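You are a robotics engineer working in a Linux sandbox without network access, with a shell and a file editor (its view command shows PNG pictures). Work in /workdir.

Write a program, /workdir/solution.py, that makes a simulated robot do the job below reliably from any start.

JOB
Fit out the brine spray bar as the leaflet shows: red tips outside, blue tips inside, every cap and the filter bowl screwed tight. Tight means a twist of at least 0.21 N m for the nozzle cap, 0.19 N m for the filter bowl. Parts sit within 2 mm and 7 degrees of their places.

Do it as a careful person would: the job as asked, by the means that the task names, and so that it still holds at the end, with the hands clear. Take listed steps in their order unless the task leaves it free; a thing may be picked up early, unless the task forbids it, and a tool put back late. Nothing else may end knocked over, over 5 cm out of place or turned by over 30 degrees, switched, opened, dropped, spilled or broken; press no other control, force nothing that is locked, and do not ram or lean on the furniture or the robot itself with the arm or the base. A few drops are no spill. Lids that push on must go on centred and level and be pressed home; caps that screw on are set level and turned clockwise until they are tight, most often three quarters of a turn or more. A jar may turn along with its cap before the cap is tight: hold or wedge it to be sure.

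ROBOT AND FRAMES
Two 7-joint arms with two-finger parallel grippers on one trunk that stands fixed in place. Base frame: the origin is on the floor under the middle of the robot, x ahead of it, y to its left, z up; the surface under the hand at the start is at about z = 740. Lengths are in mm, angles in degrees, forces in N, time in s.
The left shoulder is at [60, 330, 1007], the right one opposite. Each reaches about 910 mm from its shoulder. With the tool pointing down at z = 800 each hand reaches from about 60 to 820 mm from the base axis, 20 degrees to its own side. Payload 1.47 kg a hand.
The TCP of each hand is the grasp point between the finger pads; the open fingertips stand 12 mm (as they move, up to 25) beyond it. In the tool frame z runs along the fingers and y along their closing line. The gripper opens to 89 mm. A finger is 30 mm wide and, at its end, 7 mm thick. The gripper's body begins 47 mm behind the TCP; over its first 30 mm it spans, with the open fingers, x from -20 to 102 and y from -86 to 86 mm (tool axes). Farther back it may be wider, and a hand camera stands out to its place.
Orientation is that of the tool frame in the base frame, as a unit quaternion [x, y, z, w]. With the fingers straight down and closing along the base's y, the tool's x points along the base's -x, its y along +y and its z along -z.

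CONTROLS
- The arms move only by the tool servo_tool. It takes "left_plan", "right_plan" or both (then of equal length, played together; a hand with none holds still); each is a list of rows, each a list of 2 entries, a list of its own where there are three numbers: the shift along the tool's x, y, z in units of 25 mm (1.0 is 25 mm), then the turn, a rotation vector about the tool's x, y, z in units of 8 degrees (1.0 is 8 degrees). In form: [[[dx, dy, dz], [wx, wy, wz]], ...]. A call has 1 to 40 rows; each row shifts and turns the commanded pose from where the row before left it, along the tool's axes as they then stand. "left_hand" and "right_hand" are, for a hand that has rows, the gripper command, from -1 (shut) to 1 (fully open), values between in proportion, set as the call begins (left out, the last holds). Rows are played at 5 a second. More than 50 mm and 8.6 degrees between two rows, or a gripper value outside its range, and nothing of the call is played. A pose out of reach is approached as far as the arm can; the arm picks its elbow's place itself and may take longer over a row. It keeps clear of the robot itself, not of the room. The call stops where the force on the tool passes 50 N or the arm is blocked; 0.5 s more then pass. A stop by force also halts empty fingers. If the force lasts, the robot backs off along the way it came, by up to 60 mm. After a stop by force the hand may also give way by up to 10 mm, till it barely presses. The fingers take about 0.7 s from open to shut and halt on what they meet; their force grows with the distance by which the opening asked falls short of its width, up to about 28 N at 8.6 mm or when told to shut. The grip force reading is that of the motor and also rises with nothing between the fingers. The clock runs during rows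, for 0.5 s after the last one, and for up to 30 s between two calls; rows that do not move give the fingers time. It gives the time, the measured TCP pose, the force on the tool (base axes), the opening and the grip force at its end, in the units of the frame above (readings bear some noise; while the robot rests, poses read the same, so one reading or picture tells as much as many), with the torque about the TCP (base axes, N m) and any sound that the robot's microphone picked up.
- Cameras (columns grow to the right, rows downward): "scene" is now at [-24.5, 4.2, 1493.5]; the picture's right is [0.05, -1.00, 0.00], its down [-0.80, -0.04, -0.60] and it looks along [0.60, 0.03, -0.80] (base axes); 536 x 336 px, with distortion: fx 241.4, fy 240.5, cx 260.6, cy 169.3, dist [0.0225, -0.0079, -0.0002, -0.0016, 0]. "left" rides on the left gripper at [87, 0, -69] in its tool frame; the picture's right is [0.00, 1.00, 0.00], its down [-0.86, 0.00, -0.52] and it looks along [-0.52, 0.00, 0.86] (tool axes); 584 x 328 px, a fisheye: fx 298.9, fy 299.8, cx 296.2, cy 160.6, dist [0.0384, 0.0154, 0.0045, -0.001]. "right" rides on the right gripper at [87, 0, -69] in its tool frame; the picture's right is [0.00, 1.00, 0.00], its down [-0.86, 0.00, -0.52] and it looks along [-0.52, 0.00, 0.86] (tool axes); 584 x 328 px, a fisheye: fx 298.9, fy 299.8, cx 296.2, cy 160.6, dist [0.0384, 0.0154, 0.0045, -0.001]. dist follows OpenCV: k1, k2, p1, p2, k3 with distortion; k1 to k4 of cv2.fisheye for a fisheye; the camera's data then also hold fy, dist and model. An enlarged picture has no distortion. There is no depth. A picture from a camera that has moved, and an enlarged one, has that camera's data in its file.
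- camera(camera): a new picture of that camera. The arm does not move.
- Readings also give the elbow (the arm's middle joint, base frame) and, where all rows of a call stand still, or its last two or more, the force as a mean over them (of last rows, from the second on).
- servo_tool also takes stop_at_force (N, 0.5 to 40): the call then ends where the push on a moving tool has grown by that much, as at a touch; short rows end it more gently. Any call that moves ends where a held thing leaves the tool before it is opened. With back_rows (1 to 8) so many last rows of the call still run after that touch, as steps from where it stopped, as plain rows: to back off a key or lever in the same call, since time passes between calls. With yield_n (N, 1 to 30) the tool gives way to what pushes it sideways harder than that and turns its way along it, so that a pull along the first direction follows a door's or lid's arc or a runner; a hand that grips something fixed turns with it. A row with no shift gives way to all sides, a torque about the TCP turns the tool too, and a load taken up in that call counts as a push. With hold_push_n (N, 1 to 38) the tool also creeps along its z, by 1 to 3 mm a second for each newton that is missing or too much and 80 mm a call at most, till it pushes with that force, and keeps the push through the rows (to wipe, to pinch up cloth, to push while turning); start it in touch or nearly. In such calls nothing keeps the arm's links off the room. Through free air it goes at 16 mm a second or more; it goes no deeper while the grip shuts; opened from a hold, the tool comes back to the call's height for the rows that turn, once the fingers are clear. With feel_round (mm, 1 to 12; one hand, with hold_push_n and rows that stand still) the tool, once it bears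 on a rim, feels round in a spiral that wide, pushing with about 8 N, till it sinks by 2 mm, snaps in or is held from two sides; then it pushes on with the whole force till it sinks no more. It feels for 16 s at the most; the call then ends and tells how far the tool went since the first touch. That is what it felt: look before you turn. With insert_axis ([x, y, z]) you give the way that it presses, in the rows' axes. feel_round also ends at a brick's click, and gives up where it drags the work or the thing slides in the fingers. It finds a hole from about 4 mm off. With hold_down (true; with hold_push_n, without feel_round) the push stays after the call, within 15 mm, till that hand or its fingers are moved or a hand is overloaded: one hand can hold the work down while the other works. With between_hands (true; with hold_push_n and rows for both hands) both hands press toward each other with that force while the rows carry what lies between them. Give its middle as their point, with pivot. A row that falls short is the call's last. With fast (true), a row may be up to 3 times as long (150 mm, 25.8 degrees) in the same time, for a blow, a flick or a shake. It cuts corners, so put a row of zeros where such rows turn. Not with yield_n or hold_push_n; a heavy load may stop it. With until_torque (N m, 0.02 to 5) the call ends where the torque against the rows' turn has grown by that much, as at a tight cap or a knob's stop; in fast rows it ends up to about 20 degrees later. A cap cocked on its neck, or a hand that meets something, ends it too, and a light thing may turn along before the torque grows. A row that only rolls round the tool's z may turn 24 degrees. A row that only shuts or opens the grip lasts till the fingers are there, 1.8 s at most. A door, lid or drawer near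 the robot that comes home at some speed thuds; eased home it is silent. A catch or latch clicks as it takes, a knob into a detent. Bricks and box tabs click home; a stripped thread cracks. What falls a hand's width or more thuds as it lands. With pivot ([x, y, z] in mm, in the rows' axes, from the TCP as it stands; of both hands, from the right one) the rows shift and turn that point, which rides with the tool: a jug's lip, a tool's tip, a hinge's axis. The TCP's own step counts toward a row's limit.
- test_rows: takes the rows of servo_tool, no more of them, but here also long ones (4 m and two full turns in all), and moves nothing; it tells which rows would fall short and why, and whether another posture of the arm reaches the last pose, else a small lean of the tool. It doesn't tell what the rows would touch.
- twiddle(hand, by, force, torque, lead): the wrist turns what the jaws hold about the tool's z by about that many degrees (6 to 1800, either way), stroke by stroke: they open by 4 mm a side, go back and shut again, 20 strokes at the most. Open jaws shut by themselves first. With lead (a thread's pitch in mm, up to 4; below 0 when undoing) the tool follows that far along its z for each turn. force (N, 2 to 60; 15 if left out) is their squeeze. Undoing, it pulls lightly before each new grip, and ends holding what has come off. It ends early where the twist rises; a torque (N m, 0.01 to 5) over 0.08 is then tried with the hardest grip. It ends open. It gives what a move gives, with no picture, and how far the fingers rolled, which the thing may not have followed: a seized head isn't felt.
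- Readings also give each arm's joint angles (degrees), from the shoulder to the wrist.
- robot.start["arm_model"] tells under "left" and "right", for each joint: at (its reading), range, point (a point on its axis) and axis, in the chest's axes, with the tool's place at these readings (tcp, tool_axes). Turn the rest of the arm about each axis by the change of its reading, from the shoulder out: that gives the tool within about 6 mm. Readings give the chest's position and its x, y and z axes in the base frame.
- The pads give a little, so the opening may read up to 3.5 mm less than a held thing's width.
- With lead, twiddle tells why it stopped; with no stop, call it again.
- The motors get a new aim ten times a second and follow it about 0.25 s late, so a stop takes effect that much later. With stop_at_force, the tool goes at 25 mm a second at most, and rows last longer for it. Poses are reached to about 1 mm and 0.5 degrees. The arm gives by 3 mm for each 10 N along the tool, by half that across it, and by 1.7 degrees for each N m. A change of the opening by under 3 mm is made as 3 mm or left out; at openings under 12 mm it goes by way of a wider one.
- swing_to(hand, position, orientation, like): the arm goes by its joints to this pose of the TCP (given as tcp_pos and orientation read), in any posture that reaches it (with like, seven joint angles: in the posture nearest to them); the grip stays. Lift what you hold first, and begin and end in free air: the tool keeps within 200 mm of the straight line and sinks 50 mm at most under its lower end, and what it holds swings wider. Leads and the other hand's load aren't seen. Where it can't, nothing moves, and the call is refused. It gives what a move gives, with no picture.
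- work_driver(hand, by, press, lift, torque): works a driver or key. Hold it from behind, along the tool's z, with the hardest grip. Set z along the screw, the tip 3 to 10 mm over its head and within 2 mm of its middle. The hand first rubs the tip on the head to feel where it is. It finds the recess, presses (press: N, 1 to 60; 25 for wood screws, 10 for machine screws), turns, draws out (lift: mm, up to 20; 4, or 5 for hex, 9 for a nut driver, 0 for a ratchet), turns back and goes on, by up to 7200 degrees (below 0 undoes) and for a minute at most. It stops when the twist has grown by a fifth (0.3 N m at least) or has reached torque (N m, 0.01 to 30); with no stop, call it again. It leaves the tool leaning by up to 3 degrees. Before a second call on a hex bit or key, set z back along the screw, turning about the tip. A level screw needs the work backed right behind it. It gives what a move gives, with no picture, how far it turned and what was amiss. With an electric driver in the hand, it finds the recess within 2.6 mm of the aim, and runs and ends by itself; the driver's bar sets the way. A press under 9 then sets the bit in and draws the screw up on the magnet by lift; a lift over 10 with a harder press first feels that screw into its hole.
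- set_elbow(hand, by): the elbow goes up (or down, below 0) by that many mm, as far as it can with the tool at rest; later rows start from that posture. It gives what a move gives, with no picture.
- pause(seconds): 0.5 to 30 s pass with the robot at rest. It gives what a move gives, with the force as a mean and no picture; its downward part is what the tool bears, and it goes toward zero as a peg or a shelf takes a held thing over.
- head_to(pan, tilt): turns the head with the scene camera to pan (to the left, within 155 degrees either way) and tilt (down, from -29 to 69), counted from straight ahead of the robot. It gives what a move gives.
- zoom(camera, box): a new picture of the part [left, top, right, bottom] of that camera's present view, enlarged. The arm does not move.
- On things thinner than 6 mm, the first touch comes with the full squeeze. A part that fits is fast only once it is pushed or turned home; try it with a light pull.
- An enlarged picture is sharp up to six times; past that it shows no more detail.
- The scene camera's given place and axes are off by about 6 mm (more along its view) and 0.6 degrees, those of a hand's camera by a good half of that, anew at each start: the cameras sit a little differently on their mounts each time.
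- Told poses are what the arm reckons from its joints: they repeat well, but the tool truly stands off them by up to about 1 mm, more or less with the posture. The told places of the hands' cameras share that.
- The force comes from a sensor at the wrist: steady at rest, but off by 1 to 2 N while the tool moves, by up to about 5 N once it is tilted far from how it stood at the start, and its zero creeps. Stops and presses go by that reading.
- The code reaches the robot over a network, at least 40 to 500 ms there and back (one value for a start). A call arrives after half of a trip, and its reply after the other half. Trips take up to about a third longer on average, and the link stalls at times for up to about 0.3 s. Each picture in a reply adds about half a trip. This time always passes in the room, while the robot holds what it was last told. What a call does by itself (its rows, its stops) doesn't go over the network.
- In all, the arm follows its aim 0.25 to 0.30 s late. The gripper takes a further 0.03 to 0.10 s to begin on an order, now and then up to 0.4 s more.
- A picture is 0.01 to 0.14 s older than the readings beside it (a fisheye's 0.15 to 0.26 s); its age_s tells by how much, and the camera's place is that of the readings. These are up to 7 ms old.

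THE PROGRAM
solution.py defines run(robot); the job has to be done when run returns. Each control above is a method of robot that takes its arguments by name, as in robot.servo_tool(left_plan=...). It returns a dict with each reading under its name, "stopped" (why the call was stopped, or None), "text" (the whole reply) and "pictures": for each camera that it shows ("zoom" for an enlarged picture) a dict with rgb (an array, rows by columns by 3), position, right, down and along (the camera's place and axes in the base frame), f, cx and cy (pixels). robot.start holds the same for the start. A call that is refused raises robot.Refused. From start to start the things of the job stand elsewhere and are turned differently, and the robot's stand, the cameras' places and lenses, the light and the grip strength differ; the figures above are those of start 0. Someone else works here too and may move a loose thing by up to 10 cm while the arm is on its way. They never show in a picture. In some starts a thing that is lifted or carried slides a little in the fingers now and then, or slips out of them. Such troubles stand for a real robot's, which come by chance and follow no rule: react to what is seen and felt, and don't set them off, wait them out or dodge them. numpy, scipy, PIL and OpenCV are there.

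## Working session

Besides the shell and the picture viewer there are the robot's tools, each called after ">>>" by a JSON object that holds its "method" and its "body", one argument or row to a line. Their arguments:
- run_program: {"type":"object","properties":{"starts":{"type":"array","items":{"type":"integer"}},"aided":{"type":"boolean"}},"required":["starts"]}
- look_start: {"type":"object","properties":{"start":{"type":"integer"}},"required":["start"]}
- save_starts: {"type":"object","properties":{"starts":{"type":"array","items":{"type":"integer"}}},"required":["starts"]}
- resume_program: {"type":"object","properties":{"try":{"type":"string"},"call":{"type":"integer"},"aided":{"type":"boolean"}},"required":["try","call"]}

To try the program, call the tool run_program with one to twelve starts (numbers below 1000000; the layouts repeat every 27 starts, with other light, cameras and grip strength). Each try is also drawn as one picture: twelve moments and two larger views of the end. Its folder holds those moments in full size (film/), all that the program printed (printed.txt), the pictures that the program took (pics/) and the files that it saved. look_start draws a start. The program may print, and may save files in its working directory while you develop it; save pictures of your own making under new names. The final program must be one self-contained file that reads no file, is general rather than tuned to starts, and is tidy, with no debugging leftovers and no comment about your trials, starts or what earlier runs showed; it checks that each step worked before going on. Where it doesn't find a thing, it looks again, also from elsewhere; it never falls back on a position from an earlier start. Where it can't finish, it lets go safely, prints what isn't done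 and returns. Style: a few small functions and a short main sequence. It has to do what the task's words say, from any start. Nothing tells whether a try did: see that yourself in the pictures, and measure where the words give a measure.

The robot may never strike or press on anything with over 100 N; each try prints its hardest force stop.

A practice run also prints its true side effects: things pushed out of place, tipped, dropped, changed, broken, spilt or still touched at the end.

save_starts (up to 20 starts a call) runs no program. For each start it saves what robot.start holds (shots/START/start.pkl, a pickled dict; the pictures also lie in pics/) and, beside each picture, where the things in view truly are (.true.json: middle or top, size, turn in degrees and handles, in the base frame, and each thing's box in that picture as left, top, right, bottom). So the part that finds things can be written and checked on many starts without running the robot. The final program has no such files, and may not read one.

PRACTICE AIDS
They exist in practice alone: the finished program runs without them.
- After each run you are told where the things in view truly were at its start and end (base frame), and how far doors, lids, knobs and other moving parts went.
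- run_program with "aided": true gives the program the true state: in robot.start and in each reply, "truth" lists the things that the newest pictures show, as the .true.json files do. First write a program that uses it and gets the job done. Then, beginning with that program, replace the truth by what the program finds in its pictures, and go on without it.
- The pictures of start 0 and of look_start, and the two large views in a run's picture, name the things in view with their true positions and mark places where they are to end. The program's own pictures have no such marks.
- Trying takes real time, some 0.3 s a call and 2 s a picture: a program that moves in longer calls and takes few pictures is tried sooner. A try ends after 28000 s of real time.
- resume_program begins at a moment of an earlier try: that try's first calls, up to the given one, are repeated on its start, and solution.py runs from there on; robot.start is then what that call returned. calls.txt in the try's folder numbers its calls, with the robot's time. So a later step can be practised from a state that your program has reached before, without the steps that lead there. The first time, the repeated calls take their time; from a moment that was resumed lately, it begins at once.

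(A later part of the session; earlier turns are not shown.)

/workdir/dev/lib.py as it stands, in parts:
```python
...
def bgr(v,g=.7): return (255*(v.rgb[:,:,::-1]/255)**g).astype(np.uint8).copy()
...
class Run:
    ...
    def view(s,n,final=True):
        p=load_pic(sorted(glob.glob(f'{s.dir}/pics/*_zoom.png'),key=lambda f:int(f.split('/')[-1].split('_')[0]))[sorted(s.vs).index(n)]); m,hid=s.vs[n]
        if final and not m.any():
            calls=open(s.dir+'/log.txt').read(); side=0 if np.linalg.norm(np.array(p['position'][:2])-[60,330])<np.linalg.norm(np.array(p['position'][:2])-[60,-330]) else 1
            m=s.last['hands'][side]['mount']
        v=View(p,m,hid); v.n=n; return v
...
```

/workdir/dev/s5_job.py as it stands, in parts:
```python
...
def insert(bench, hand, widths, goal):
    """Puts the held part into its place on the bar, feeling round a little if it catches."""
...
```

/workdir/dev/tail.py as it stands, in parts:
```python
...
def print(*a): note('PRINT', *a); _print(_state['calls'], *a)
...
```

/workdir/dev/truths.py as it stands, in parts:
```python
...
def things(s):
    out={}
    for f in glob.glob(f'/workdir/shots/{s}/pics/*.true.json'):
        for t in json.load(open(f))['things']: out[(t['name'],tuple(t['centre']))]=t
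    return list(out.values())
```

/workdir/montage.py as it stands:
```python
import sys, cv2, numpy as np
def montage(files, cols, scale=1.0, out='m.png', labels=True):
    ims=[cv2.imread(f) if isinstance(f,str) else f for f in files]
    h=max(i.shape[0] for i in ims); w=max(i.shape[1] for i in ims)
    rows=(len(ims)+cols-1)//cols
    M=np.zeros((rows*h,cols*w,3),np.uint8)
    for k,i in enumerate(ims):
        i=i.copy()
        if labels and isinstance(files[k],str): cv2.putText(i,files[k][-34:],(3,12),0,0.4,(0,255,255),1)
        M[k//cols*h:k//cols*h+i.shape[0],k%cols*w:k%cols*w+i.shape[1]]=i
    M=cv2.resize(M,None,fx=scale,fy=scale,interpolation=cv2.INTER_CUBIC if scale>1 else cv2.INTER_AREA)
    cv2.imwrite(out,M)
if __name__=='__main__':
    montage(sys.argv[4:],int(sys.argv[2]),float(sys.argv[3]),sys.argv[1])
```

```bash
cd /workdir && cat dev/s5_job.py dev/tail.py dev/lib.py dev/x2.py dev/build.sh
```

```text
# ---------------------------------------------------------------- finding things

def survey(bench, middle, yaw, number):
    """Wide views from four stations along a line; each number gives other viewpoints."""
    views = []
    for along in (-340, -115, 115, 340):
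        point = middle + heading(yaw) * along * (1, 0.8, 1.2)[number % 3]
        hand = min(bench.hands, key=lambda hand: apart(hand.shoulder, point))
        azimuth = hand.azimuth(point)
        station = raised(hand.shoulder + heading(azimuth) * np.clip(apart(hand.shoulder, point), 300, 630), HIGH)
        bench.travel(hand, np.append(station, [azimuth + 180 + hand.sign * (90, 0, 140, -90)[number % 4], 0, 0]))
        hand.grip(0)
        views.append(hand.look())
    return views


def find_bar(bench):
    views = []
    for number, (distance, aside) in enumerate(((560, 0), (560, 25), (560, -25), (400, 0), (700, 0))):
        middle = raised(distance * heading(bench.ahead + aside), TABLE)
        views += survey(bench, middle, bench.ahead + aside - 90, number + 2)
        bench.bar = place_fixture(views, BAR, BAR_MARKS, middle, 600, np.arange(0, 360, 3))
        if bench.bar:
            return
    raise Trouble('the spray bar was not found')


def take_stock(bench, look=True):
    """Finds the leaflet, the block and the loose parts."""
    middle = bench.bar.world([150, 0, 0])
    if look:
        bench.views = bench.views[-4:] + survey(bench, middle, bench.bar.yaw, bench.surveys)
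        bench.surveys += 1
    views, across = bench.views[-4:], bearing(middle) - 90 + np.arange(-60, 61, 3)
    bench.leaflet = place_fixture(views, LEAFLET, LEAFLET_MARKS, middle, 450, across) or bench.leaflet
    bench.block = place_fixture(views, BLOCK, BLOCK_MARKS, middle, 450, np.arange(0, 180, 3)) or bench.block
    for view in views:
        bench.notice(view)


def sight_landmarks(bench, hand, marks):
    """Views landmarks from all sides and two heights."""
    sightings, count = [], max(3, 7 // len(marks))
    hand.grip(45)
    for number, mark in enumerate(marks):
        top, yaws = mark.at(mark.kind.length), hand.azimuth(mark.middle) + np.linspace(55, 305, count)
        for yaw in sorted(yaws, key=lambda yaw: abs(yaw - hand.aim[3])):
            aside, height = ((0, 36), (40, 80), (0, 36), (0, 36), (-40, 80))[len(sightings) % 5]
            pose = np.append(top + UP * height + heading(yaw + 90) * aside, [yaw, 0, 0])
            if hand.strain(pose) + crowding(bench.columns(), pose, (45,)) < 8:
                bench.travel(hand, pose)
                hand.feel(pose)
                view = hand.look(top, 32)
                found = find_landmark(view, mark)
                if found.score > 0.6:
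                    sightings.append((view, number, found, mark.middle[2]))
    return sightings


def calibrate(bench, hand):
    """Finds how a hand's camera sits, and where the nozzles in its reach are. Failing those, it looks at a part."""
    def in_reach(point):
        return apart(point, hand.shoulder) < 710

    places = [x for x in NOZZLES if in_reach(bench.bar.world([x, 0, 0]))]
    parts = sorted((p for p in bench.loose if p.tilt < 1 and p.kind.rights and in_reach(p.middle)),
                   key=lambda part: apart(part.middle, hand.shoulder))
    marks = [Part(BORE, bench.bar.world([x, 0, RIM]), UP) for x in places] or parts[:1]
    if marks:
        found = adjust(hand.mount, sight_landmarks(bench, hand, marks), len(marks))
        hand.seats = {x: raised(point, TABLE) for x, point in zip(places, found)}


def get_ready(bench):
    find_bar(bench)
    for _ in range(3):
        take_stock(bench)
        if bench.leaflet and bench.block:
            break
    for hand in bench.hands[::-1]:
        calibrate(bench, hand)
    places, points = zip(*[seat for hand in bench.hands for seat in hand.seats.items()])
    direction, origin = np.polyfit(places, points, 1)
    bench.bar, bench.loose = Fixture(BAR, origin, bearing(direction)), []
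    take_stock(bench, look=False)


def look_at(bench, hand, pose, part):
    """Looks at a part again from over a pose."""
    bench.travel(hand, np.append(pose[:5], max(pose[5], -15)))
    bench.notice(hand.look(part.middle, 115))
    near = [other for other in bench.loose if other.kind is part.kind and apart(other.middle, part.middle) < 20]
    if not near:
        raise Trouble(f'the {part.kind.name} is no longer where it was')
    return min(near, key=lambda other: apart(other.middle, part.middle))


# ---------------------------------------------------------------- handling parts

def take(bench, grasp):
    """Picks up a part, checking just before the fingers shut that it is between them."""
    hand, kind = grasp.hand, grasp.part.kind
    hand.grip(grasp.widths[0])
    bench.travel(hand, grasp.pose)
    if hand.feel(shifted(grasp.pose, 4 * UP)):
        raise Trouble(f'the fingers met something on the way to the {kind.name}')
    view = hand.look(grasp.part.middle, 15 + kind.length * 0.6)
    part = refine(view, grasp.part, (2, 2, 0.1), (0.2, 0.2, 5), spans=(4, 2, 1, 0.5))
    if likeness(view, part, view.evidence(kind.colour)) < 0.15:
        raise Trouble(f'the {kind.name} is not between the fingers')
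    hand.feel(shifted(grasp.pose, part.middle - grasp.part.middle), 1.5)
    hand.grip(0)
    if not grasp.widths[1] - 3.5 < hand.width < 2 * kind.radius + 2:
        hand.grip(grasp.widths[0])
        raise Trouble(f'the fingers did not shut on the {kind.name}')
    hand.hold(part)
    hand.held.middle[1], hand.held.axis = 0, unit(hand.held.axis * [1, 0, 1])
    bench.loose.remove(grasp.part)
    columns, hull = bench.columns(), hand.carried(hand.pose).hull()
    escapes = [distance * direction for distance in (0, 3, 6, 10) for direction in heading(np.arange(0, 360, 30))]
    escape = max(escapes, key=lambda shift: min(clearance(columns, hull + shift), 2))
    clear = shifted(hand.aim, escape + 2 * UP)
    hand.feel(clear, 2)
    hand.move(shifted(clear, 30 * UP), step=10)


def examine_load(hand):
    """Measures how the part sits in the fingers."""
    axes, part = tool_axes(hand.pose), hand.carried(hand.pose)
    view = hand.look(part.middle, 15 + part.kind.length * 0.6)
    found = refine(view, part, (2, 0.5, 0.2), (1, 5, 1), axes)
    if found.score < 0.5 or np.linalg.norm(found.middle - part.middle) > 1:
        found = refine(view, part, (4, 0.5, 4), (2, 20, 2), axes, spans=(8, 4, 2, 1, 0.5, 0.5))
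    hand.hold(found)


def hover(bench, hand, widths, goal):
    """Carries the held part to over a goal. Gives the pose that has it there."""
    for last in (False, True):
        cost, pose = setting(hand, hand.held, widths, goal, bench.columns())
        if cost == np.inf:
            raise Trouble(f'there is no room to set the {hand.held.kind.name} down')
        bench.travel(hand, pose)
        if last:
            return pose
        examine_load(hand)


def let_go(hand, width):
    hand.held = None
    hand.grip(width)
    hand.move(shifted(hand.aim, 25 * UP), step=10)


def set_down(bench, hand, widths, goal):
    """Puts the held part on the table."""
    pose = hover(bench, hand, widths, goal)
    if hand.feel(shifted(pose, 5 * UP)):
        raise Trouble(f'the {hand.held.kind.name} met something over the table')
    hand.feel(shifted(pose, -4 * UP), 1.5)
    part = hand.carried(hand.pose)
    let_go(hand, widths[0])
    bench.loose.append(part)
    look_at(bench, hand, pose, part)


def insert(bench, hand, widths, goal):
    """Puts the held part into its place on the bar, feeling round a little if it catches."""
    kind = hand.held.kind
    for shift in (0, 0, 0), (0, 0, 0), *(0.9 * heading(np.array([0, 180, 90, 270]))):
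        pose = shifted(hover(bench, hand, widths, goal), shift)
        over = shifted(pose, UP * (kind.mouth + 5 - kind.seat))
        if not hand.feel(over):
            hand.settle(over)
            hand.feel(shifted(pose, -1.5 * UP), 1.5)
        if hand.pose[2] - pose[2] < (kind.mouth - kind.seat) / 2:
            return let_go(hand, widths[0])
    raise Trouble(f'the {kind.name} does not go into its place')


def inspect(bench, hand, kind, place, height):
    """The part that a hand's camera sees at a place, with its foot near a height; None if it doesn't sit there."""
    expected = standing(kind, bench.seat(hand, place) + UP * height)
    view = hand.look(expected.middle, 20 + kind.length * 0.6)
    found = refine(view, expected, (0.4, 0.4, 3), (4, 4, 4), lowest=TABLE + kind.mouth - 1)
    sits = found.score > 0.4 and found.tilt < 5 and abs(found.middle[2] - expected.middle[2]) < 1.5
    return expected if sits else None


def screw(bench, part, place):
    """Turns a cap or the bowl clockwise, stroke by stroke, until it is tight."""
    def grasp(hand, wrist, sunk=0.0):
        there = standing(part.kind, bench.seat(hand, place) + UP * (part.kind.seat - sunk))
        return grasp_at(hand, there, hand.azimuth(there.middle) + wrist, 0, part.kind.holds[0], 0, 5)

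    hand = min(bench.hands, key=lambda hand: hand.strain(grasp(hand, 180).pose) + 2 * hand.parked + 9 * (not hand.seats))
    first, sunk, travel = grasp(hand, 310), 0.0, part.kind.seat - part.kind.home
    hand.grip(first.widths[0])
    bench.travel(hand, first.pose)
    if hand.feel(first.pose):
        raise Trouble(f'the fingers met something on the way to the {part.kind.name}')
    for _ in range(9):
        hand.go(grasp(hand, 310, sunk).pose)
        hand.grip(0)
        sunk = min(sunk + 1.3, travel)
        stopped = hand.move(grasp(hand, 50, sunk).pose, rest=0, until_torque=0.2)
        hand.grip(first.widths[0])
        if stopped:
            break
    for _ in range(6):
        hand.settle(grasp(hand, 200, travel).pose)
        zero = hand.twist
        hand.grip(0)
        hand.move(grasp(hand, 160, travel).pose, turn=3, rest=0, until_torque=0.45)
        twist = abs(hand.twist - zero)
        hand.grip(first.widths[0])
        if twist > 0.26:
            break
    let_go(hand, first.widths[0])
    if twist < 0.22:
        raise Trouble(f'the {part.kind.name} does not get tight')
    return hand


def recover(bench):
    """Empties the hands onto the table."""
    for hand in bench.hands:
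        if hand.held:
            widths = round(hand.width) + 12, round(hand.width)
            options = [(cost + setting(hand, hand.held, widths, goal, bench.columns())[0], goal)
                       for cost, goal in goal_options(bench, hand, hand.held.kind, None)]
            set_down(bench, hand, widths, min(options, key=lambda option: option[0])[1])


# ---------------------------------------------------------------- the job

STEPS = ([(STRAINER, x) for x in NOZZLES] + [(RED_TIP, x) for x in NOZZLES[::3]] + [(BLUE_TIP, x) for x in NOZZLES[1:3]]
         + [(CAP, x) for x in NOZZLES] + [(SCREEN, HEAD), (BOWL, HEAD)])


def advance(bench, kind, place):
    """Takes a part of a kind one move nearer to its place. Gives the hand that fitted it, if it got there."""
    if not any(part.kind is kind for part in bench.loose):
        take_stock(bench)
    parts = [part for part in bench.loose if part.kind is kind]
    if not parts:
        raise Trouble(f'no {kind.name} was found')
    part = min(parts, key=lambda part: part.middle @ heading(bench.bar.yaw))
    grasp, goal = choose_grasp(bench, part, place)
    grasp.hand.grip(grasp.widths[0] + 20)
    grasp, goal = choose_grasp(bench, look_at(bench, grasp.hand, grasp.pose, part), place)
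    take(bench, grasp)
    if goal.place is None:
        return set_down(bench, grasp.hand, grasp.widths, goal)
    insert(bench, grasp.hand, grasp.widths, goal)
    return grasp.hand


def fit(bench, kind, place):
    for _ in range(8):
        try:
            recover(bench)
            hand = advance(bench, kind, place)
            if hand:
                break
        except Trouble as trouble:
            print(f'Trying again: {trouble}.')
    else:
        raise Trouble(f'the {kind.name} could not be fitted')
    part = inspect(bench, hand, kind, place, kind.home if kind is STRAINER else kind.seat)
    if kind in (CAP, BOWL):
        hand = screw(bench, standing(kind, UP), place)
        part = inspect(bench, hand, kind, place, kind.home)
    bench.fitted.append(standing(kind, bench.seat(hand, place) + UP * kind.home))


def run(robot):
    bench = Bench(robot)
    get_ready(bench)
    for kind, place in STEPS:
        fit(bench, kind, place)
    for hand in bench.hands:
        bench.park(hand)

# ======== development tracing
import functools, pickle, time, traceback, sys
np.set_printoptions(suppress=True, linewidth=250, precision=1)
_out = None; _depth = [0]; _state = dict(calls=0, time=0, pic=None)
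def _fmt(x):
    if isinstance(x, Part): return f'<{x.kind.name} {x.middle.round(2).tolist()} t{x.tilt:.1f} b{bearing(x.axis):.0f} s{x.score:.2f}>'
    if isinstance(x, Kind): return x.name
    if isinstance(x, Hand): return x.side
    if isinstance(x, Grasp): return f'G[{x.hand.side} {x.pose} rel{x.pose[3]-x.hand.azimuth(x.pose):.0f} {x.widths} held{x.held.middle}]'
    if isinstance(x, Goal): return f'Goal[{x.spot[:2]} {x.place} {x.tilt}]'
    if isinstance(x, Fixture): return f'F[{x.origin[:2]} {x.yaw:.1f}]'
    if isinstance(x, View): return f'V{getattr(x, "n", "")}'
    if isinstance(x, Bench): return ''
    if isinstance(x, (list, tuple)): return '(' + ', '.join(_fmt(y) for y in x) + ')' if len(x) < 16 else f'[{len(x)}]'
    if isinstance(x, np.ndarray): return str(x) if x.size < 13 else 'arr'
    if isinstance(x, (float, np.floating)): return f'{x:.2f}'
    return str(x)
def note(*a):
    _out.write(f'{_state["calls"]:4d} {_state["time"]:6.0f} ' + '  ' * _depth[0] + ' '.join(str(x) for x in a) + '\n'); _out.flush()
def _trace(name, args=True, head=False, after=None, owner=None, only=None):
    f = getattr(owner, name) if owner else globals()[name]
    @functools.wraps(f)
    def g(*a, **k):
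        if only and sys._getframe(1).f_code.co_name not in only: return f(*a, **k)
        s = name + ' ' + (' '.join(_fmt(x) for x in (a if args is True else [a[i] for i in args or ()])))
        if head: note('>', s); _depth[0] += 1
        t = time.process_time()
        try: r = f(*a, **k)
        except Exception as e:
            _depth[0] -= head; note('!', name, repr(e)); raise
        _depth[0] -= head
        if not head or r is not None or after: note('<' + name if head else s, '->', _fmt(r), after(a) if after else '', f'({time.process_time()-t:.1f}s)' if time.process_time() - t > 1 and not head else '')
        return r
    setattr(owner, name, g) if owner else globals().__setitem__(name, g)
class _Robot:
    def __init__(s, r): s.r, s.start, s.Refused = r, r.start, r.Refused
    def __getattr__(s, n):
        def call(**k):
            _state['calls'] += 1
            r = getattr(s.r, n)(**k); _state['time'] = r.get('time_s', _state['time']); _state['last'] = r
            if n == 'test_rows' and 'fall short' in r['text']: note('test_rows:', r['text'][:200].replace('\n', ' '))
            snd = [l for l in r['text'].split('\n') if 'sound' in l.lower() or 'microphone' in l.lower()]
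            if r.get('stopped') or snd: note('  stopped:', (r.get('stopped') or '')[:110], snd or '')
            return r
        return call
_vi = View.__init__
def _view_init(s, *a, **k):
    _vi(s, *a, **k); s.n = _state['calls']; _views[s.n] = (s.mount.copy(), np.array(s.hidden))
View.__init__ = _view_init; _views = {}
def _hs(a):
    h = a[0]; r = _state['last']
    return f'at {h.pose} w{h.width} F{r.get(h.side+"_force")} Tz{h.twist} q{r.get(h.side+"_joint angles")[4:]}'
for n in 'fit get_ready take insert set_down screw calibrate take_stock find_bar look_at'.split():
    if n in globals(): _trace(n, head=True, after=(lambda a: f'{a[1].mount.round(2).tolist()} {a[1].seats}') if n == 'calibrate' else (lambda a: '\n      '.join([''] + [_fmt(p) for p in a[0].loose])) if n == 'take_stock' else None)
_trace('choose_grasp', (1, 2)); _trace('inspect', (1, 2, 3, 4)); _trace('place_fixture', ()); _trace('find_landmark', (0,)); _trace('detect', (0,))
_trace('refine', (0, 1), only=('take', 'examine_load', 'inspect')); _trace('likeness', (), only=('take',)); _trace('examine_load', (), after=lambda a: _fmt(a[0].held) + str(a[0].held.axis.round(3).tolist()))
_trace('feel', (1,), owner=Hand, after=_hs); _trace('grip', (1,), owner=Hand, after=lambda a: f'w{a[0].width} gf{_state["last"][a[0].side+"_grip_force"]}', only=('take', 'screw'))
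_trace('settle', (1,), owner=Hand, after=_hs); _trace('move', (), owner=Hand, after=_hs, only=('screw',))
_run, _bi = run, Bench.__init__
def _bench_init(s, r): _bi(s, r); _state['bench'] = s
Bench.__init__ = _bench_init
_print = print
def print(*a): note('PRINT', *a); _print(_state['calls'], *a)
def dump(name):
    b = _state['bench']; d = dict(b.__dict__, robot=None, hands=[dict(h.__dict__, robot=None) for h in b.hands], views=[v.n for v in b.views])
    def plain(x):
        if isinstance(x, Part): return ('Part', x.kind.name, x.middle, x.axis)
        if isinstance(x, Fixture): return ('Fixture', x.boxes, x.origin, x.yaw)
        if isinstance(x, list): return [plain(y) for y in x]
        if isinstance(x, dict): return {k: plain(v) for k, v in x.items()}
        return x
    _dumps[_state['calls']] = plain(d); pickle.dump((_dumps, _views), open('state.pkl', 'wb'))
_dumps = {}
_fit = fit
def fit(*a): dump(0); return _fit(*a)
def run(robot):
    global _out
    _out = open('log.txt', 'w')
    try: (globals().get('experiment') or _run)(_Robot(robot))
    except Exception: note(traceback.format_exc()); _print(traceback.format_exc()[-600:])
    dump(0)
import sys,pickle,glob,json,time
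sys.path.insert(0,'/workdir'); sys.path.insert(0,'/workdir/dev')
from montage import montage
for _f in sorted(glob.glob('/workdir/dev/s[0-9]_*.py')): exec(compile(open(_f).read(),_f,'exec'))
np.set_printoptions(suppress=True,linewidth=200,precision=2)
def bgr(v,g=.7): return (255*(v.rgb[:,:,::-1]/255)**g).astype(np.uint8).copy()
def draw_part(im,v,p,col=(255,0,255)):
    pts,n=outline(v,p)
    for u in v.project(pts): cv2.circle(im,tuple(np.rint(u*16).astype(int)),14,col,-1,cv2.LINE_AA,4)
def draw_fix(im,v,f,col=(0,0,255)):
    for c in f.world(corners(f.boxes)):
        u=(np.clip(v.project(c),-3000,3000)*16).astype(np.int32); cv2.polylines(im,[cv2.convexHull(u)],True,col,1,cv2.LINE_AA,4)
def load_pic(png):
    p=json.load(open(png[:-4]+'.json')); p['rgb']=cv2.imread(png)[:,:,::-1].copy(); return p
def zooms(run):
    log=pickle.load(open(run+'/log.pkl','rb'))
    return [dict(r['pictures']['zoom'],tag=r.get('tag'),rd=r.get('readings'),truth=r.get('truth')) for n,k,r in log if n=='zoom']
_x3=np.load('/workdir/dev/x3.npy')[6:].reshape(8,6)
_g=[(2.92,-.04,-.65),(4.07,.2,-1.63),(1.47,-.24,-.27),(1.49,-.05,-.79),(1.46,.35,-.97),(2.11,.91,-.74),(3.77,.1,-1.5),(2.88,.17,-.67)]
MOUNT={}
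for _i,_k in enumerate([(s,h) for s in(0,7,11,5) for h in('left','right')]):
    MOUNT[_k]=_x3[_i].copy(); MOUNT[_k][:3]+=np.array(_g[_i])@np.array([[0,-.856,-.517],[1,0,0],[0,-.517,.856]])
NAMES={'tip strainer':STRAINER,'red spray tip':RED_TIP,'blue spray tip':BLUE_TIP,'nozzle cap':CAP,'filter screen':SCREEN,'filter bowl':BOWL}
KN={k.name:k for k in KINDS}
def unplain(x):
    if isinstance(x,tuple) and x and isinstance(x[0],str) and x[0]=='Part': return Part(KN[x[1]],x[2],x[3])
    if isinstance(x,tuple) and x and isinstance(x[0],str) and x[0]=='Fixture': return Fixture(BAR if len(x[1])>15 else BLOCK if len(x[1])==1 else LEAFLET,*x[2:])
    if isinstance(x,list): return [unplain(y) for y in x]
    if isinstance(x,dict): return {k:unplain(v) for k,v in x.items()}
    return x
class Run:
    def __init__(s,name):
        s.dir=sorted(glob.glob(f'/workdir/runs/{name}'))[-1]; s.start=int(s.dir.split('start')[1]); d,s.vs=pickle.load(open(s.dir+'/state.pkl','rb')); s.dumps={k:unplain(v) for k,v in d.items()}; s.last=s.dumps[max(s.dumps)]
    def state(s,n): return s.dumps[max([k for k in s.dumps if k<=n] or [min(s.dumps)])]
    def view(s,n,final=True):
        p=load_pic(sorted(glob.glob(f'{s.dir}/pics/*_zoom.png'),key=lambda f:int(f.split('/')[-1].split('_')[0]))[sorted(s.vs).index(n)]); m,hid=s.vs[n]
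        if final and not m.any():
            calls=open(s.dir+'/log.txt').read(); side=0 if np.linalg.norm(np.array(p['position'][:2])-[60,330])<np.linalg.norm(np.array(p['position'][:2])-[60,-330]) else 1
            m=s.last['hands'][side]['mount']
        v=View(p,m,hid); v.n=n; return v
    def solids(s,n):
        b=s.state(n); return [box for t in (b['bar'],b['block'],b['leaflet']) if t for box in t.world(corners(t.boxes))]+[p.hull() for p in b['fitted']]
def experiment(robot):
    bench = Bench(robot); h = bench.hands[0]; bench.park(bench.hands[1])
    for P in ([520, 0, 900, 30, 0, 0], [450, 250, 880, 200, 0, 0]):
        P = np.array(P, float); h.go(P); h.aim = P.copy()
        def step(tag, *ds, rest=0, **k):
            way = [h.aim]
            for d in ds: way.append(shifted(way[-1], np.array(d, float)))
            r = robot.servo_tool(left_plan=rows_along(way + [way[-1]] * rest), **k); h.read(r, way[-1]); h.aim = way[-1]
            return np.round(h.pose - h.aim, 1)[:3].tolist()
        note('rest', [step('', (0, 0, 0)) for _ in range(3)])
        note('down1', [step('', (0, 0, -1)) for _ in range(10)])
        note('down1 guarded', [step('', (0, 0, -1), stop_at_force=3) for _ in range(6)])
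        note('down 3x1.5', [step('', *[(0, 0, -1.5)] * 3, stop_at_force=3) for _ in range(6)])
        note('up 5', [step('', (0, 0, 5), rest=2) for _ in range(6)])
        note('x .3', [step('', (.3, 0, 0)) for _ in range(8)])
        note('x -.3', [step('', (-.3, 0, 0)) for _ in range(8)])
        note('y .3', [step('', (0, .3, 0)) for _ in range(8)])
        note('updown', [step('', (0, 0, 6), (0, 0, -2), (0, 0, -2), (0, 0, -2)) for _ in range(6)])
        note('updown +.3x', [step('', (0.3, 0, 6), (0, 0, -2), (0, 0, -2), (0, 0, -2)) for _ in range(6)])
#!/bin/bash
# build.sh [final | experiment.py]
cd /workdir
if [ "$1" = final ]; then cat dev/s[0-9]_*.py > solution.py; else cat dev/s[0-9]_*.py dev/tail.py $1 > solution.py; fi
python3 -m py_compile solution.py && wc -l solution.py
```

```bash
cd /workdir && ls runs; cut -c1-260 runs/017_start0/log.txt | grep -v "^ *[0-9]* servo_tool" | tail -40; ls runs/017_start0
```

```text
002_start10
003_start0
004_start0
005_start0
006_start0
007_start0
007_start11
007_start5
007_start7
008_start0
008_start11
008_start5
008_start7
009_start0
010_start0
011_start0
012_start0
013_start0
014_start12
014_start14
014_start16
014_start4
015_start0
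015_start12
016_start0
016_start5
017_start0
   6     10 rest [[-0.4, 0.1, 0.2], [-0.4, 0.1, 0.2], [-0.4, 0.1, 0.2]]
  16     19 down1 [[0.6, 0.2, 0.2], [-0.5, 0.1, 0.2], [0.7, 0.1, 0.2], [-0.5, 0.1, 0.1], [0.5, 0.1, 0.3], [-0.5, -0.2, 0.5], [-0.4, -0.1, 0.4], [-0.4, 0.1, 0.2], [0.6, 0.1, 0.1], [-0.5, -0.0, 0.1]]
  22     24 down1 guarded [[0.5, 0.2, 0.0], [-0.2, 0.1, 0.2], [-0.3, 0.2, 0.1], [0.0, 0.1, 0.1], [-0.1, 0.4, 0.1], [-0.3, 0.5, 0.0]]
  28     31 down 3x1.5 [[-0.2, 0.5, 0.2], [-0.2, 0.8, 0.2], [0.1, -0.3, 0.2], [0.1, 0.4, 0.4], [0.1, 0.3, 0.4], [0.2, 0.4, 0.4]]
  34     39 up 5 [[-0.1, 0.4, 0.6], [0.1, 0.4, 0.4], [-0.2, 0.7, 0.2], [-0.3, 0.5, 0.4], [0.1, 0.3, 0.3], [-0.2, 0.4, 0.2]]
  42     46 x .3 [[-0.5, 0.4, 0.2], [0.5, 0.5, 0.1], [0.2, 0.4, 0.2], [-0.1, 0.4, 0.2], [0.2, 0.8, 0.2], [0.0, 0.7, 0.3], [-0.3, 0.7, 0.3], [-0.6, 0.7, 0.3]]
  50     52 x -.3 [[-0.3, 0.7, 0.3], [0.0, 0.8, 0.2], [0.3, 0.8, 0.2], [0.6, 0.8, 0.2], [0.0, 0.6, 0.2], [0.3, 0.7, 0.1], [0.6, 0.7, 0.1], [-0.2, 0.3, 0.2]]
  58     59 y .3 [[-0.2, 0.1, 0.1], [-0.2, -0.2, 0.1], [-0.1, 0.7, 0.2], [-0.2, 0.3, 0.2], [-0.2, 0.0, 0.2], [-0.3, 0.9, 0.2], [-0.3, 0.5, 0.3], [-0.4, 0.2, 0.2]]
  64     68 updown [[-0.5, 0.5, 0.3], [-0.4, 0.4, 0.2], [-0.5, 0.4, 0.1], [-0.3, 0.3, 0.5], [-0.2, 0.1, -0.1], [-0.2, 0.1, 0.4]]
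  70     76 updown +.3x [[-0.3, 0.9, 0.4], [-0.4, 0.7, 0.2], [-0.6, 0.7, 0.2], [-0.3, 0.6, 0.6], [-0.3, 0.5, 0.8], [-0.4, 0.5, 0.4]]
  74     85 rest [[-0.5, 0.9, 0.3], [-0.6, 0.9, 0.3], [-0.6, 0.9, 0.3]]
  84     93 down1 [[-0.7, 0.9, 0.2], [-0.7, 0.8, 0.1], [-0.6, 0.9, 0.4], [-0.5, 0.8, 0.4], [-0.6, 0.8, 0.2], [-0.8, 1.0, -0.1], [-0.6, 1.0, 0.3], [-0.9, 0.8, 0.0], [-0.7, 0.9, 0.2], [-0.5, 0.8, 0.3]]
  90     98 down1 guarded [[-0.5, 0.9, 0.3], [-0.8, 0.7, 0.4], [-0.6, 0.9, 0.2], [-0.6, 0.9, 0.5], [-0.5, 1.0, 0.4], [-0.6, 1.1, 0.2]]
  96    106 down 3x1.5 [[-0.4, 1.0, 0.3], [-0.5, 0.9, 0.6], [-0.6, 1.2, 0.7], [-0.4, 0.8, 0.6], [-0.3, 0.9, 0.6], [-0.4, 1.2, 0.3]]
 102    113 up 5 [[-0.9, 1.0, 0.3], [-0.5, 1.2, 0.5], [-0.5, 1.2, 0.5], [-0.8, 1.2, 0.8], [-0.9, 1.4, 0.8], [-0.2, 0.4, 0.9]]
 110    120 x .3 [[-0.6, 0.5, 0.8], [-0.9, 0.5, 0.8], [-0.2, 0.6, 0.6], [-0.5, 0.5, 0.7], [-0.8, 0.5, 0.7], [-0.0, 0.6, 0.6], [-0.3, 0.6, 0.6], [-0.6, 0.6, 0.6]]
 118    127 x -.3 [[-0.3, 0.6, 0.6], [-0.0, 0.6, 0.6], [0.3, 0.6, 0.6], [-0.6, 0.4, 0.6], [-0.3, 0.4, 0.6], [0.0, 0.4, 0.6], [-0.5, 0.5, 0.8], [-0.2, 0.5, 0.7]]
 126    134 y .3 [[-0.2, 1.3, 0.7], [-0.2, 0.9, 0.7], [-0.2, 0.6, 0.7], [-0.4, 1.3, 0.8], [-0.4, 0.9, 0.8], [-0.4, 0.6, 0.8], [-0.3, 1.2, 0.6], [-0.3, 0.8, 0.6]]
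 132    142 updown [[-0.3, 0.8, 0.4], [-0.5, 0.8, 0.3], [-0.5, 0.9, 0.6], [-0.4, 1.0, 0.7], [-0.4, 1.0, 0.5], [-0.5, 1.1, 0.5]]
 138    151 updown +.3x [[-0.9, 1.1, 0.5], [-0.4, 1.3, 0.6], [-0.6, 1.3, 0.4], [-1.0, 1.2, 0.5], [0.2, 1.3, 0.3], [-0.1, 1.2, 0.3]]
calls.txt
film
film.png
log.txt
pics
printed.txt
solution.py
state.pkl
```

```bash
cd /workdir && awk '$1>=100 && $1<=200' runs/016_start5/log.txt | cut -c1-230 | grep -v "^ *<" | head -70; cat runs/016_start5/printed.txt | tail -12 | cut -c1-200
```

```text
 100    194     feel [649.8 -52.4 854.  272.    0.    0. ] -> False at [649.8 -52.4 852.9 271.9  -0.   -0.3] w44.8 F[0.4, 0.4, -0.1] Tz0.0 q[7.1, 74.2, 122.1] 
 101    194     find_landmark V101 -> <bore of a nozzle [648.45, -56.25, 815.37] t0.0 b-76 s0.96>  
 101    194   <calibrate -> None [1.38, 1.01, -4.09, 0.06, 0.07, 0.15] {95: array([650. ,  24.2, 740. ]), 175: array([649.7, -55.9, 740. ])} 
 101    194   > take_stock 
 101    194     place_fixture  -> F[[784.8 -20.2] -85.2]  
 101    194     place_fixture  -> F[[541.3 122.8] 90.0]  
 101    194     detect V22 -> (<cap [483.87, 208.55, 748.0] t0.0 b154 s0.92>, <cap [473.15, 74.89, 748.0] t0.0 b-163 s0.90>, <strainer [583.93, 387.08, 754.0] t0.0 b8 s0.84>, <strainer [545.82, 319.8, 754.0] t0.0 b19 s0.72>, <stra
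 101    194     detect V25 -> (<cap [485.21, 208.53, 748.0] t0.0 b14 s0.95>, <cap [474.69, 73.98, 748.0] t0.0 b99 s0.88>, <cap [700.63, -139.78, 748.0] t0.0 b-47 s0.97>, <strainer [588.16, 247.21, 754.0] t0.0 b-33 s0.85>, <red tip
 101    194     detect V30 -> (<cap [586.07, -319.47, 748.0] t0.0 b78 s0.97>, <cap [702.78, -138.54, 748.0] t0.0 b-116 s0.95>, <cap [473.9, 75.5, 748.0] t0.0 b147 s0.97>, <strainer [578.34, -151.28, 754.0] t0.0 b-36 s0.80>, <red t
 101    194     detect V33 -> (<cap [586.55, -318.94, 748.0] t0.0 b-81 s0.90>, <cap [473.83, 78.97, 748.0] t0.0 b154 s0.96>, <cap [483.32, 217.41, 747.99] t0.0 b124 s0.49>, <strainer [578.8, -149.52, 754.0] t0.0 b105 s0.42>, <red 
 101    194   <take_stock -> None 
 101    194 > fit  strainer 95
 102    194   choose_grasp <strainer [583.93, 387.08, 754.0] t0.0 b8 s0.84> 95 -> (G[left [583.9 387.1 785.1 276.2   0.    0. ] rel270 (27, 15) held[-0.  -0.  31.1]], Goal[[650.   24.2] 95 0.0])  
 103    199   > look_at  left [583.9 387.1 785.1 276.2   0.    0. ] <strainer [583.93, 387.08, 754.0] t0.0 b8 s0.84>
 106    204     detect V106 -> (<strainer [584.29, 384.79, 754.0] t0.0 b-163 s0.94>, <strainer [586.73, 244.75, 754.0] t0.0 b-86 s0.77>, <strainer [545.8, 317.67, 754.0] t0.0 b-108 s0.52>)  
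 106    204   <look_at -> <strainer [584.29, 384.79, 754.0] t0.0 b-163 s0.94>  
 107    204   choose_grasp <strainer [584.29, 384.79, 754.0] t0.0 b-163 s0.94> 95 -> (G[left [584.3 384.8 785.1 276.    0.    0. ] rel270 (27, 15) held[ 0.   0.  31.1]], Goal[[650.   24.2] 95 0.0])  
 107    204   > take  G[left [584.3 384.8 785.1 276.    0.    0. ] rel270 (27, 15) held[ 0.   0.  31.1]]
 108    207     grip 27 -> None w26.8 gf0.1 
 111    214     feel [584.3 384.8 789.1 276.    0.    0. ] -> False at [584.4 384.7 788.5 275.8   0.1  -0.2] w26.8 F[0.0, 0.0, -0.3] Tz0.0 q[9.9, 40.1, 82.8] 
 112    214     refine V112 <strainer [584.29, 384.79, 754.0] t0.0 b-163 s0.94> -> <strainer [584.7, 383.75, 753.97] t0.2 b97 s0.98>  
 112    214     likeness  -> 0.95  
 113    216     feel [584.7 383.8 785.  276.    0.    0. ] -> False at [584.5 383.4 783.7 275.8   0.1  -0.2] w26.8 F[-0.3, 0.2, -0.2] Tz0.01 q[10.1, 39.5, 82.9] 
 114    217     grip 0 -> None w14.8 gf26.0 
 115    218     feel [584.7 383.8 786.3 276.    0.    0. ] -> False at [585.3 384.1 785.8 275.8   0.1  -0.2] w14.8 F[0.1, 0.1, -0.2] Tz0.01 q[10.0, 39.9, 82.8] 
 116    220   > insert  left (27, 15) Goal[[650.   24.2] 95 0.0]
 116    220   ! insert Trouble('there is no room to set the strainer down')
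 116    220   PRINT Trying again: there is no room to set the strainer down.
 116    220   > set_down  left (27, 15) Goal[[730.4 319.2] None 0]
 119    224     refine V119 <strainer [730.71, 319.53, 869.26] t0.2 b115 s0.98> -> <strainer [730.49, 319.36, 869.24] t1.6 b146 s0.81>  
 119    224     examine_load  -> None <strainer [-0.48, -0.24, 30.06] t178.6 b-53 s0.81>[0.015, -0.019, -1.0] 
 121    230     feel [731.2 319.4 789.1 279.1  -1.1   0.8] -> False at [731.5 318.8 788.1 279.3  -1.    0.7] w14.8 F[0.4, 0.1, -0.7] Tz0.0 q[10.7, 61.4, 95.1] 
 122    232       stopped: stopped in row 6 (left hand): the force on the tool changed by as much as was asked; the commanded pose now li 
 122    232     feel [731.2 319.4 780.1 279.1  -1.1   0.8] -> True at [731.8 318.9 783.8 279.3  -1.    0.7] w14.8 F[0.5, 0.1, 0.1] Tz0.01 q[10.8, 61.0, 95.1] 
 124    235     > look_at  left [731.2 319.4 784.1 279.1  -1.1   0.8] <strainer [731.07, 318.64, 753.75] t0.2 b128 s0.81>
 127    238       detect V127 -> (<strainer [730.73, 320.41, 754.0] t0.0 b-86 s0.92>)  
 127    238     <look_at -> <strainer [730.73, 320.41, 754.0] t0.0 b-86 s0.92>  
 128    238   choose_grasp <strainer [730.73, 320.41, 754.0] t0.0 b-86 s0.92> 95 -> (G[left [730.7 320.4 785.1 279.2   0.    0. ] rel280 (27, 15) held[ 0.   0.  31.1]], Goal[[650.   24.2] 95 0.0])  
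 129    241   > look_at  left [730.7 320.4 785.1 279.2   0.    0. ] <strainer [730.73, 320.41, 754.0] t0.0 b-86 s0.92>
 131    242     detect V131 -> (<strainer [731.01, 320.76, 754.0] t0.0 b-105 s0.93>, <filter bowl [697.68, 123.26, 765.4] t94.0 b61 s0.48>)  
 131    242   <look_at -> <strainer [731.01, 320.76, 754.0] t0.0 b-105 s0.93>  
 132    242   choose_grasp <strainer [731.01, 320.76, 754.0] t0.0 b-105 s0.93> 95 -> (G[left [731.  320.8 785.1 279.2   0.    0. ] rel280 (27, 15) held[ 0.   0.  31.1]], Goal[[650.   24.2] 95 0.0])  
 132    242   > take  G[left [731.  320.8 785.1 279.2   0.    0. ] rel280 (27, 15) held[ 0.   0.  31.1]]
 133    245     grip 27 -> None w27.2 gf0.1 
 136    252     feel [731.  320.8 789.1 279.2   0.    0. ] -> False at [731.4 320.7 788.4 279.2  -0.2   0. ] w27.2 F[0.0, -0.1, -0.4] Tz0.0 q[11.3, 59.5, 94.4] 
 137    252     refine V137 <strainer [731.01, 320.76, 754.0] t0.0 b-105 s0.93> -> <strainer [731.04, 319.59, 753.97] t0.2 b98 s0.96>  
 137    252     likeness  -> 0.96  
 138    253     feel [731.  319.6 785.  279.2   0.    0. ] -> False at [730.4 320.1 784.4 279.2  -0.2   0. ] w27.2 F[-0.2, -0.3, -0.7] Tz0.0 q[11.4, 59.0, 94.4] 
 139    255     grip 0 -> None w14.8 gf25.6 
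 140    256     feel [731.  319.6 787.  279.2   0.    0. ] -> False at [731.8 319.6 787.1 279.2  -0.2   0. ] w14.8 F[0.0, -0.2, -0.7] Tz0.0 q[11.3, 59.4, 94.5] 
 141    258   > insert  left (27, 15) Goal[[650.   24.2] 95 0.0]
 144    262     refine V144 <strainer [649.85, 23.89, 869.67] t0.2 b62 s0.96> -> <strainer [649.92, 23.47, 869.68] t2.2 b159 s0.80>  
 144    262     examine_load  -> None <strainer [-0.37, 0.04, 30.92] t177.7 b-65 s0.80>[0.017, -0.036, -0.999] 
 146    268     feel [650.1  23.2 865.9 192.6  -2.1   1. ] -> False at [650.4  22.8 865.9 192.5  -1.7   0.9] w14.8 F[0.2, -0.3, -0.1] Tz0.01 q[-4.7, 67.6, 42.8] 
 153    280     settle [650.1  23.2 865.9 192.6  -2.1   1. ] -> None at [650.4  22.7 866.4 192.6  -2.2   1. ] w14.8 F[0.2, -0.4, -0.3] Tz0.02 q[-5.0, 68.2, 43.0] 
 154    283       stopped: stopped in row 9 (left hand): the force on the tool changed by as much as was asked; the commanded pose now li 
 154    283     feel [650.1  23.2 843.4 192.6  -2.1   1. ] -> True at [650.   23.2 856.7 192.6  -2.2   0.9] w14.8 F[0.1, -0.3, -0.3] Tz0.01 q[-5.0, 66.9, 43.1] 
 157    285     refine V157 <strainer [650.29, 23.62, 869.1] t0.1 b66 s0.80> -> <strainer [649.75, 23.3, 869.07] t0.2 b69 s0.80>  
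 157    285     examine_load  -> None <strainer [-0.98, 0.24, 30.93] t177.6 b-64 s0.80>[0.018, -0.038, -0.999] 
 159    289     feel [650.6  23.4 865.9 192.6  -2.2   1. ] -> False at [650.9  22.4 865.5 192.6  -2.    0.9] w14.8 F[0.1, -0.4, -0.5] Tz0.01 q[-4.7, 68.0, 42.9] 
 161    292     settle [650.6  23.4 865.9 192.6  -2.2   1. ] -> None at [650.7  23.5 865.6 192.6  -2.    0.9] w14.8 F[0.1, -0.1, -0.8] Tz0.0 q[-4.7, 68.0, 42.8] 
 162    294       stopped: stopped in row 8 (left hand): the force on the tool changed by as much as was asked; the commanded pose now li 
 162    294     feel [650.6  23.4 843.4 192.6  -2.2   1. ] -> True at [651.1  23.6 858.  192.6  -2.    0.9] w14.8 F[-0.1, -0.1, -0.4] Tz0.01 q[-4.7, 67.1, 42.8] 
 165    297     refine V165 <strainer [650.55, 24.0, 869.37] t0.2 b69 s0.80> -> <strainer [650.44, 24.13, 869.36] t0.2 b112 s0.80>  
 165    297     examine_load  -> None <strainer [-1.05, 0.09, 30.94] t177.7 b-68 s0.80>[0.015, -0.038, -0.999] 
 167    301     feel [651.7  23.3 865.9 192.6  -2.2   0.9] -> False at [652.5  23.3 866.2 192.6  -2.    0.9] w14.8 F[-0.2, -0.2, -0.5] Tz0.0 q[-4.6, 68.4, 42.7] 
 174    313     settle [651.7  23.3 865.9 192.6  -2.2   0.9] -> None at [652.2  23.4 866.5 192.6  -2.    0.9] w14.8 F[0.1, -0.2, -0.5] Tz0.0 q[-4.6, 68.3, 42.7] 
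 175    315       stopped: stopped in row 7 (left hand): the force on the tool changed by as much as was asked; the commanded pose now li 
 175    315     feel [651.7  23.3 843.4 192.6  -2.2   0.9] -> True at [651.7  23.  860.2 192.6  -2.    0.9] w14.8 F[-0.1, 0.1, -0.6] Tz0.02 q[-4.6, 67.5, 42.8] 
 178    318     refine V178 <strainer [650.54, 24.33, 869.86] t0.2 b112 s0.80> -> <strainer [650.75, 24.11, 869.85] t0.3 b45 s0.79>  
    fit(bench, kind, place)
    ~~~^^^^^^^^^^^^^^^^^^^^
  File "solution.py", line 1266, in fit
    def fit(*a): dump(0); return _fit(*a)
                                 ~~~~^^^^
  File "solution.py", line 1219, in g
    try: r = f(*a, **k)
             ~^^^^^^^^^
  File "solution.py", line 1176, in fit
    raise Trouble(f'the {kind.name} could not be fitted')
<run_path>.Trouble: the strainer could not be fitted
```

```bash
cd /workdir && cat dev/truths.py | head -30; python3 - <<'E'
import sys; sys.path.insert(0,'dev')
from lib import *
from truths import things
for t in things(5).values() if isinstance(things(5),dict) else things(5): print(str(t)[:200])
E
grep -E "calibrate|find_landmark" runs/016_start5/log.txt | cut -c1-220; cat montage.py | head -20
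```

```text
import json,glob,numpy as np
def things(s):
    out={}
    for f in glob.glob(f'/workdir/shots/{s}/pics/*.true.json'):
        for t in json.load(open(f))['things']: out[(t['name'],tuple(t['centre']))]=t
    return list(out.values())
{'name': 'tip strainer', 'centre': [547.0, 318.0, 754.0], 'size': [15.0, 15.0, 28.0], 'yaw': 90.0, 'tilt': 0, 'foot_top_z': [740.0, 768.0], 'box': [397, 132, 410, 148]}
{'name': 'red spray tip', 'centre': [458.0, 124.0, 749.0], 'size': [15.0, 15.0, 18.0], 'yaw': -176.0, 'tilt': 0, 'foot_top_z': [740.0, 758.0], 'box': [266, 71, 278, 83]}
{'name': 'tip strainer', 'centre': [584.0, 385.0, 754.0], 'size': [15.0, 15.0, 28.0], 'yaw': -132.0, 'tilt': 0, 'foot_top_z': [740.0, 768.0], 'box': [429, 153, 443, 168]}
{'name': 'blue spray tip', 'centre': [583.0, -36.0, 749.0], 'size': [15.0, 15.0, 18.0], 'yaw': -7.0, 'tilt': 0, 'foot_top_z': [740.0, 758.0], 'box': [171, 150, 181, 163]}
{'name': 'tip strainer', 'centre': [588.0, 245.0, 754.0], 'size': [15.0, 15.0, 28.0], 'yaw': -128.0, 'tilt': 0, 'foot_top_z': [740.0, 768.0], 'box': [348, 155, 359, 171]}
{'name': 'blue spray tip', 'centre': [519.0, -165.0, 749.0], 'size': [15.0, 15.0, 18.0], 'yaw': -119.0, 'tilt': 0, 'foot_top_z': [740.0, 758.0], 'box': [94, 117, 106, 129]}
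{'name': 'tip strainer', 'centre': [578.0, -153.0, 754.0], 'size': [15.0, 15.0, 28.0], 'yaw': 142.0, 'tilt': 0, 'foot_top_z': [740.0, 768.0], 'box': [106, 150, 119, 165]}
{'name': 'red spray tip', 'centre': [467.0, -117.0, 749.0], 'size': [15.0, 15.0, 18.0], 'yaw': -81.0, 'tilt': 0, 'foot_top_z': [740.0, 758.0], 'box': [109, 85, 123, 98]}
{'name': 'filter screen', 'centre': [431.0, -13.0, 770.0], 'size': [25.0, 25.0, 60.0], 'yaw': -74.0, 'tilt': 0, 'foot_top_z': [740.0, 800.0], 'box': [148, 51, 184, 83]}
{'name': 'nozzle cap', 'centre': [485.0, 206.0, 748.0], 'size': [32.0, 32.0, 16.0], 'yaw': -95.0, 'tilt': 0, 'foot_top_z': [740.0, 756.0], 'box': [318, 85, 344, 109]}
{'name': 'nozzle cap', 'centre': [475.0, 71.0, 748.0], 'size': [32.0, 32.0, 16.0], 'yaw': 77.0, 'tilt': 0, 'foot_top_z': [740.0, 756.0], 'box': [222, 77, 247, 102]}
{'name': 'nozzle cap', 'centre': [702.0, -141.0, 748.0], 'size': [32.0, 32.0, 16.0], 'yaw': -103.0, 'tilt': 0, 'foot_top_z': [740.0, 756.0], 'box': [131, 204, 149, 220]}
{'name': 'nozzle cap', 'centre': [586.0, -321.0, 748.0], 'size': [32.0, 32.0, 16.0], 'yaw': 30.0, 'tilt': 0, 'foot_top_z': [740.0, 756.0], 'box': [39, 150, 56, 167]}
{'name': 'filter bowl', 'centre': [693.0, 168.0, 765.0], 'size': [54.0, 54.0, 68.0], 'yaw': 127.0, 'tilt': 94, 'foot_top_z': [736.0, 795.0], 'box': [278, 198, 325, 242]}
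{'name': 'strainer block', 'centre': [540.0, 120.0, 749.0], 'size': [180.0, 44.0, 18.0], 'yaw': -90.0, 'tilt': 0, 'foot_top_z': [740.0, 758.0], 'box': [208, 116, 333, 149]}
  33     70   > calibrate  right
  37     80     find_landmark V37 -> <bore of a nozzle [653.25, 28.18, 821.35] t0.0 b-96 s0.88>  
  41     87     find_landmark V41 -> <bore of a nozzle [643.66, 26.65, 819.43] t0.0 b-5 s0.82>  
  44     94     find_landmark V44 -> <bore of a nozzle [651.06, 20.49, 821.72] t0.0 b146 s1.00>  
  48     98     find_landmark V48 -> <bore of a nozzle [650.88, -59.78, 821.71] t0.0 b140 s1.00>  
  52    105     find_landmark V52 -> <bore of a nozzle [644.62, -54.56, 818.89] t0.0 b31 s0.84>  
  55    112     find_landmark V55 -> <bore of a nozzle [653.45, -52.31, 821.12] t0.0 b-101 s0.88>  
  59    116     find_landmark V59 -> <bore of a nozzle [656.21, -132.65, 819.62] t0.0 b-139 s0.94>  
  62    122     find_landmark V62 -> <bore of a nozzle [645.02, -133.08, 820.94] t0.0 b8 s0.97>  
  66    130     find_landmark V66 -> <bore of a nozzle [650.17, -139.93, 821.41] t0.0 b136 s1.00>  
  70    134     find_landmark V70 -> <bore of a nozzle [649.75, -219.83, 819.78] t0.0 b160 s0.96>  
  73    140     find_landmark V73 -> <bore of a nozzle [645.37, -212.5, 820.93] t0.0 b10 s0.94>  
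  77    147     find_landmark V77 -> <bore of a nozzle [655.17, -213.33, 819.59] t0.0 b-145 s0.96>  
  77    147   <calibrate -> None [2.83, -4.77, 2.53, -0.2, 0.28, 0.18] {95: array([649.7,  24.9, 740. ]), 175: array([649.7, -55.3, 740. ]), 255: array([ 649.7, -135.2,  740. ]), 335: array([ 649.4, -215.1,  740. ])} 
  77    147   > calibrate  left
  83    162     find_landmark V83 -> <bore of a nozzle [648.67, 22.63, 814.09] t0.0 b-70 s0.96>  
  87    169     find_landmark V87 -> <bore of a nozzle [651.02, 24.48, 818.62] t0.0 b-23 s0.89>  
  90    176     find_landmark V90 -> <bore of a nozzle [652.12, 23.54, 813.93] t0.0 b35 s1.00>  
  94    180     find_landmark V94 -> <bore of a nozzle [651.6, -56.82, 813.9] t0.0 b31 s1.00>  
  98    187     find_landmark V98 -> <bore of a nozzle [652.11, -54.06, 818.33] t0.0 b29 s0.88>  
 101    194     find_landmark V101 -> <bore of a nozzle [648.45, -56.25, 815.37] t0.0 b-76 s0.96>  
 101    194   <calibrate -> None [1.38, 1.01, -4.09, 0.06, 0.07, 0.15] {95: array([650. ,  24.2, 740. ]), 175: array([649.7, -55.9, 740. ])} 
import sys, cv2, numpy as np
def montage(files, cols, scale=1.0, out='m.png', labels=True):
    ims=[cv2.imread(f) if isinstance(f,str) else f for f in files]
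    h=max(i.shape[0] for i in ims); w=max(i.shape[1] for i in ims)
    rows=(len(ims)+cols-1)//cols
    M=np.zeros((rows*h,cols*w,3),np.uint8)
    for k,i in enumerate(ims):
        i=i.copy()
        if labels and isinstance(files[k],str): cv2.putText(i,files[k][-34:],(3,12),0,0.4,(0,255,255),1)
        M[k//cols*h:k//cols*h+i.shape[0],k%cols*w:k%cols*w+i.shape[1]]=i
    M=cv2.resize(M,None,fx=scale,fy=scale,interpolation=cv2.INTER_CUBIC if scale>1 else cv2.INTER_AREA)
    cv2.imwrite(out,M)
if __name__=='__main__':
    montage(sys.argv[4:],int(sys.argv[2]),float(sys.argv[3]),sys.argv[1])
```

```bash
cd /workdir && rm -f v/a.png && python3 - <<'E'
import sys; sys.path.insert(0,'dev')
from lib import *
r=Run('016_start5')
ims=[]
for n in (144,157,137,119):
    v=r.view(n); im=bgr(v); print(im.shape, v.f)
    ims.append(im)
montage(ims,2,1.0,'v/a.png')
E
sed -n '152,156p' runs/016_start5/calls.txt | cut -c1-200
```

```text
(584, 584, 3) 1168.1
(584, 584, 3) 1168.1
(584, 584, 3) 1192.6
(584, 584, 3) 1156.7
152 278.4 s servo_tool
153 280.3 s servo_tool
154 282.8 s servo_tool
155 284.1 s servo_tool
156 285.4 s servo_tool
```

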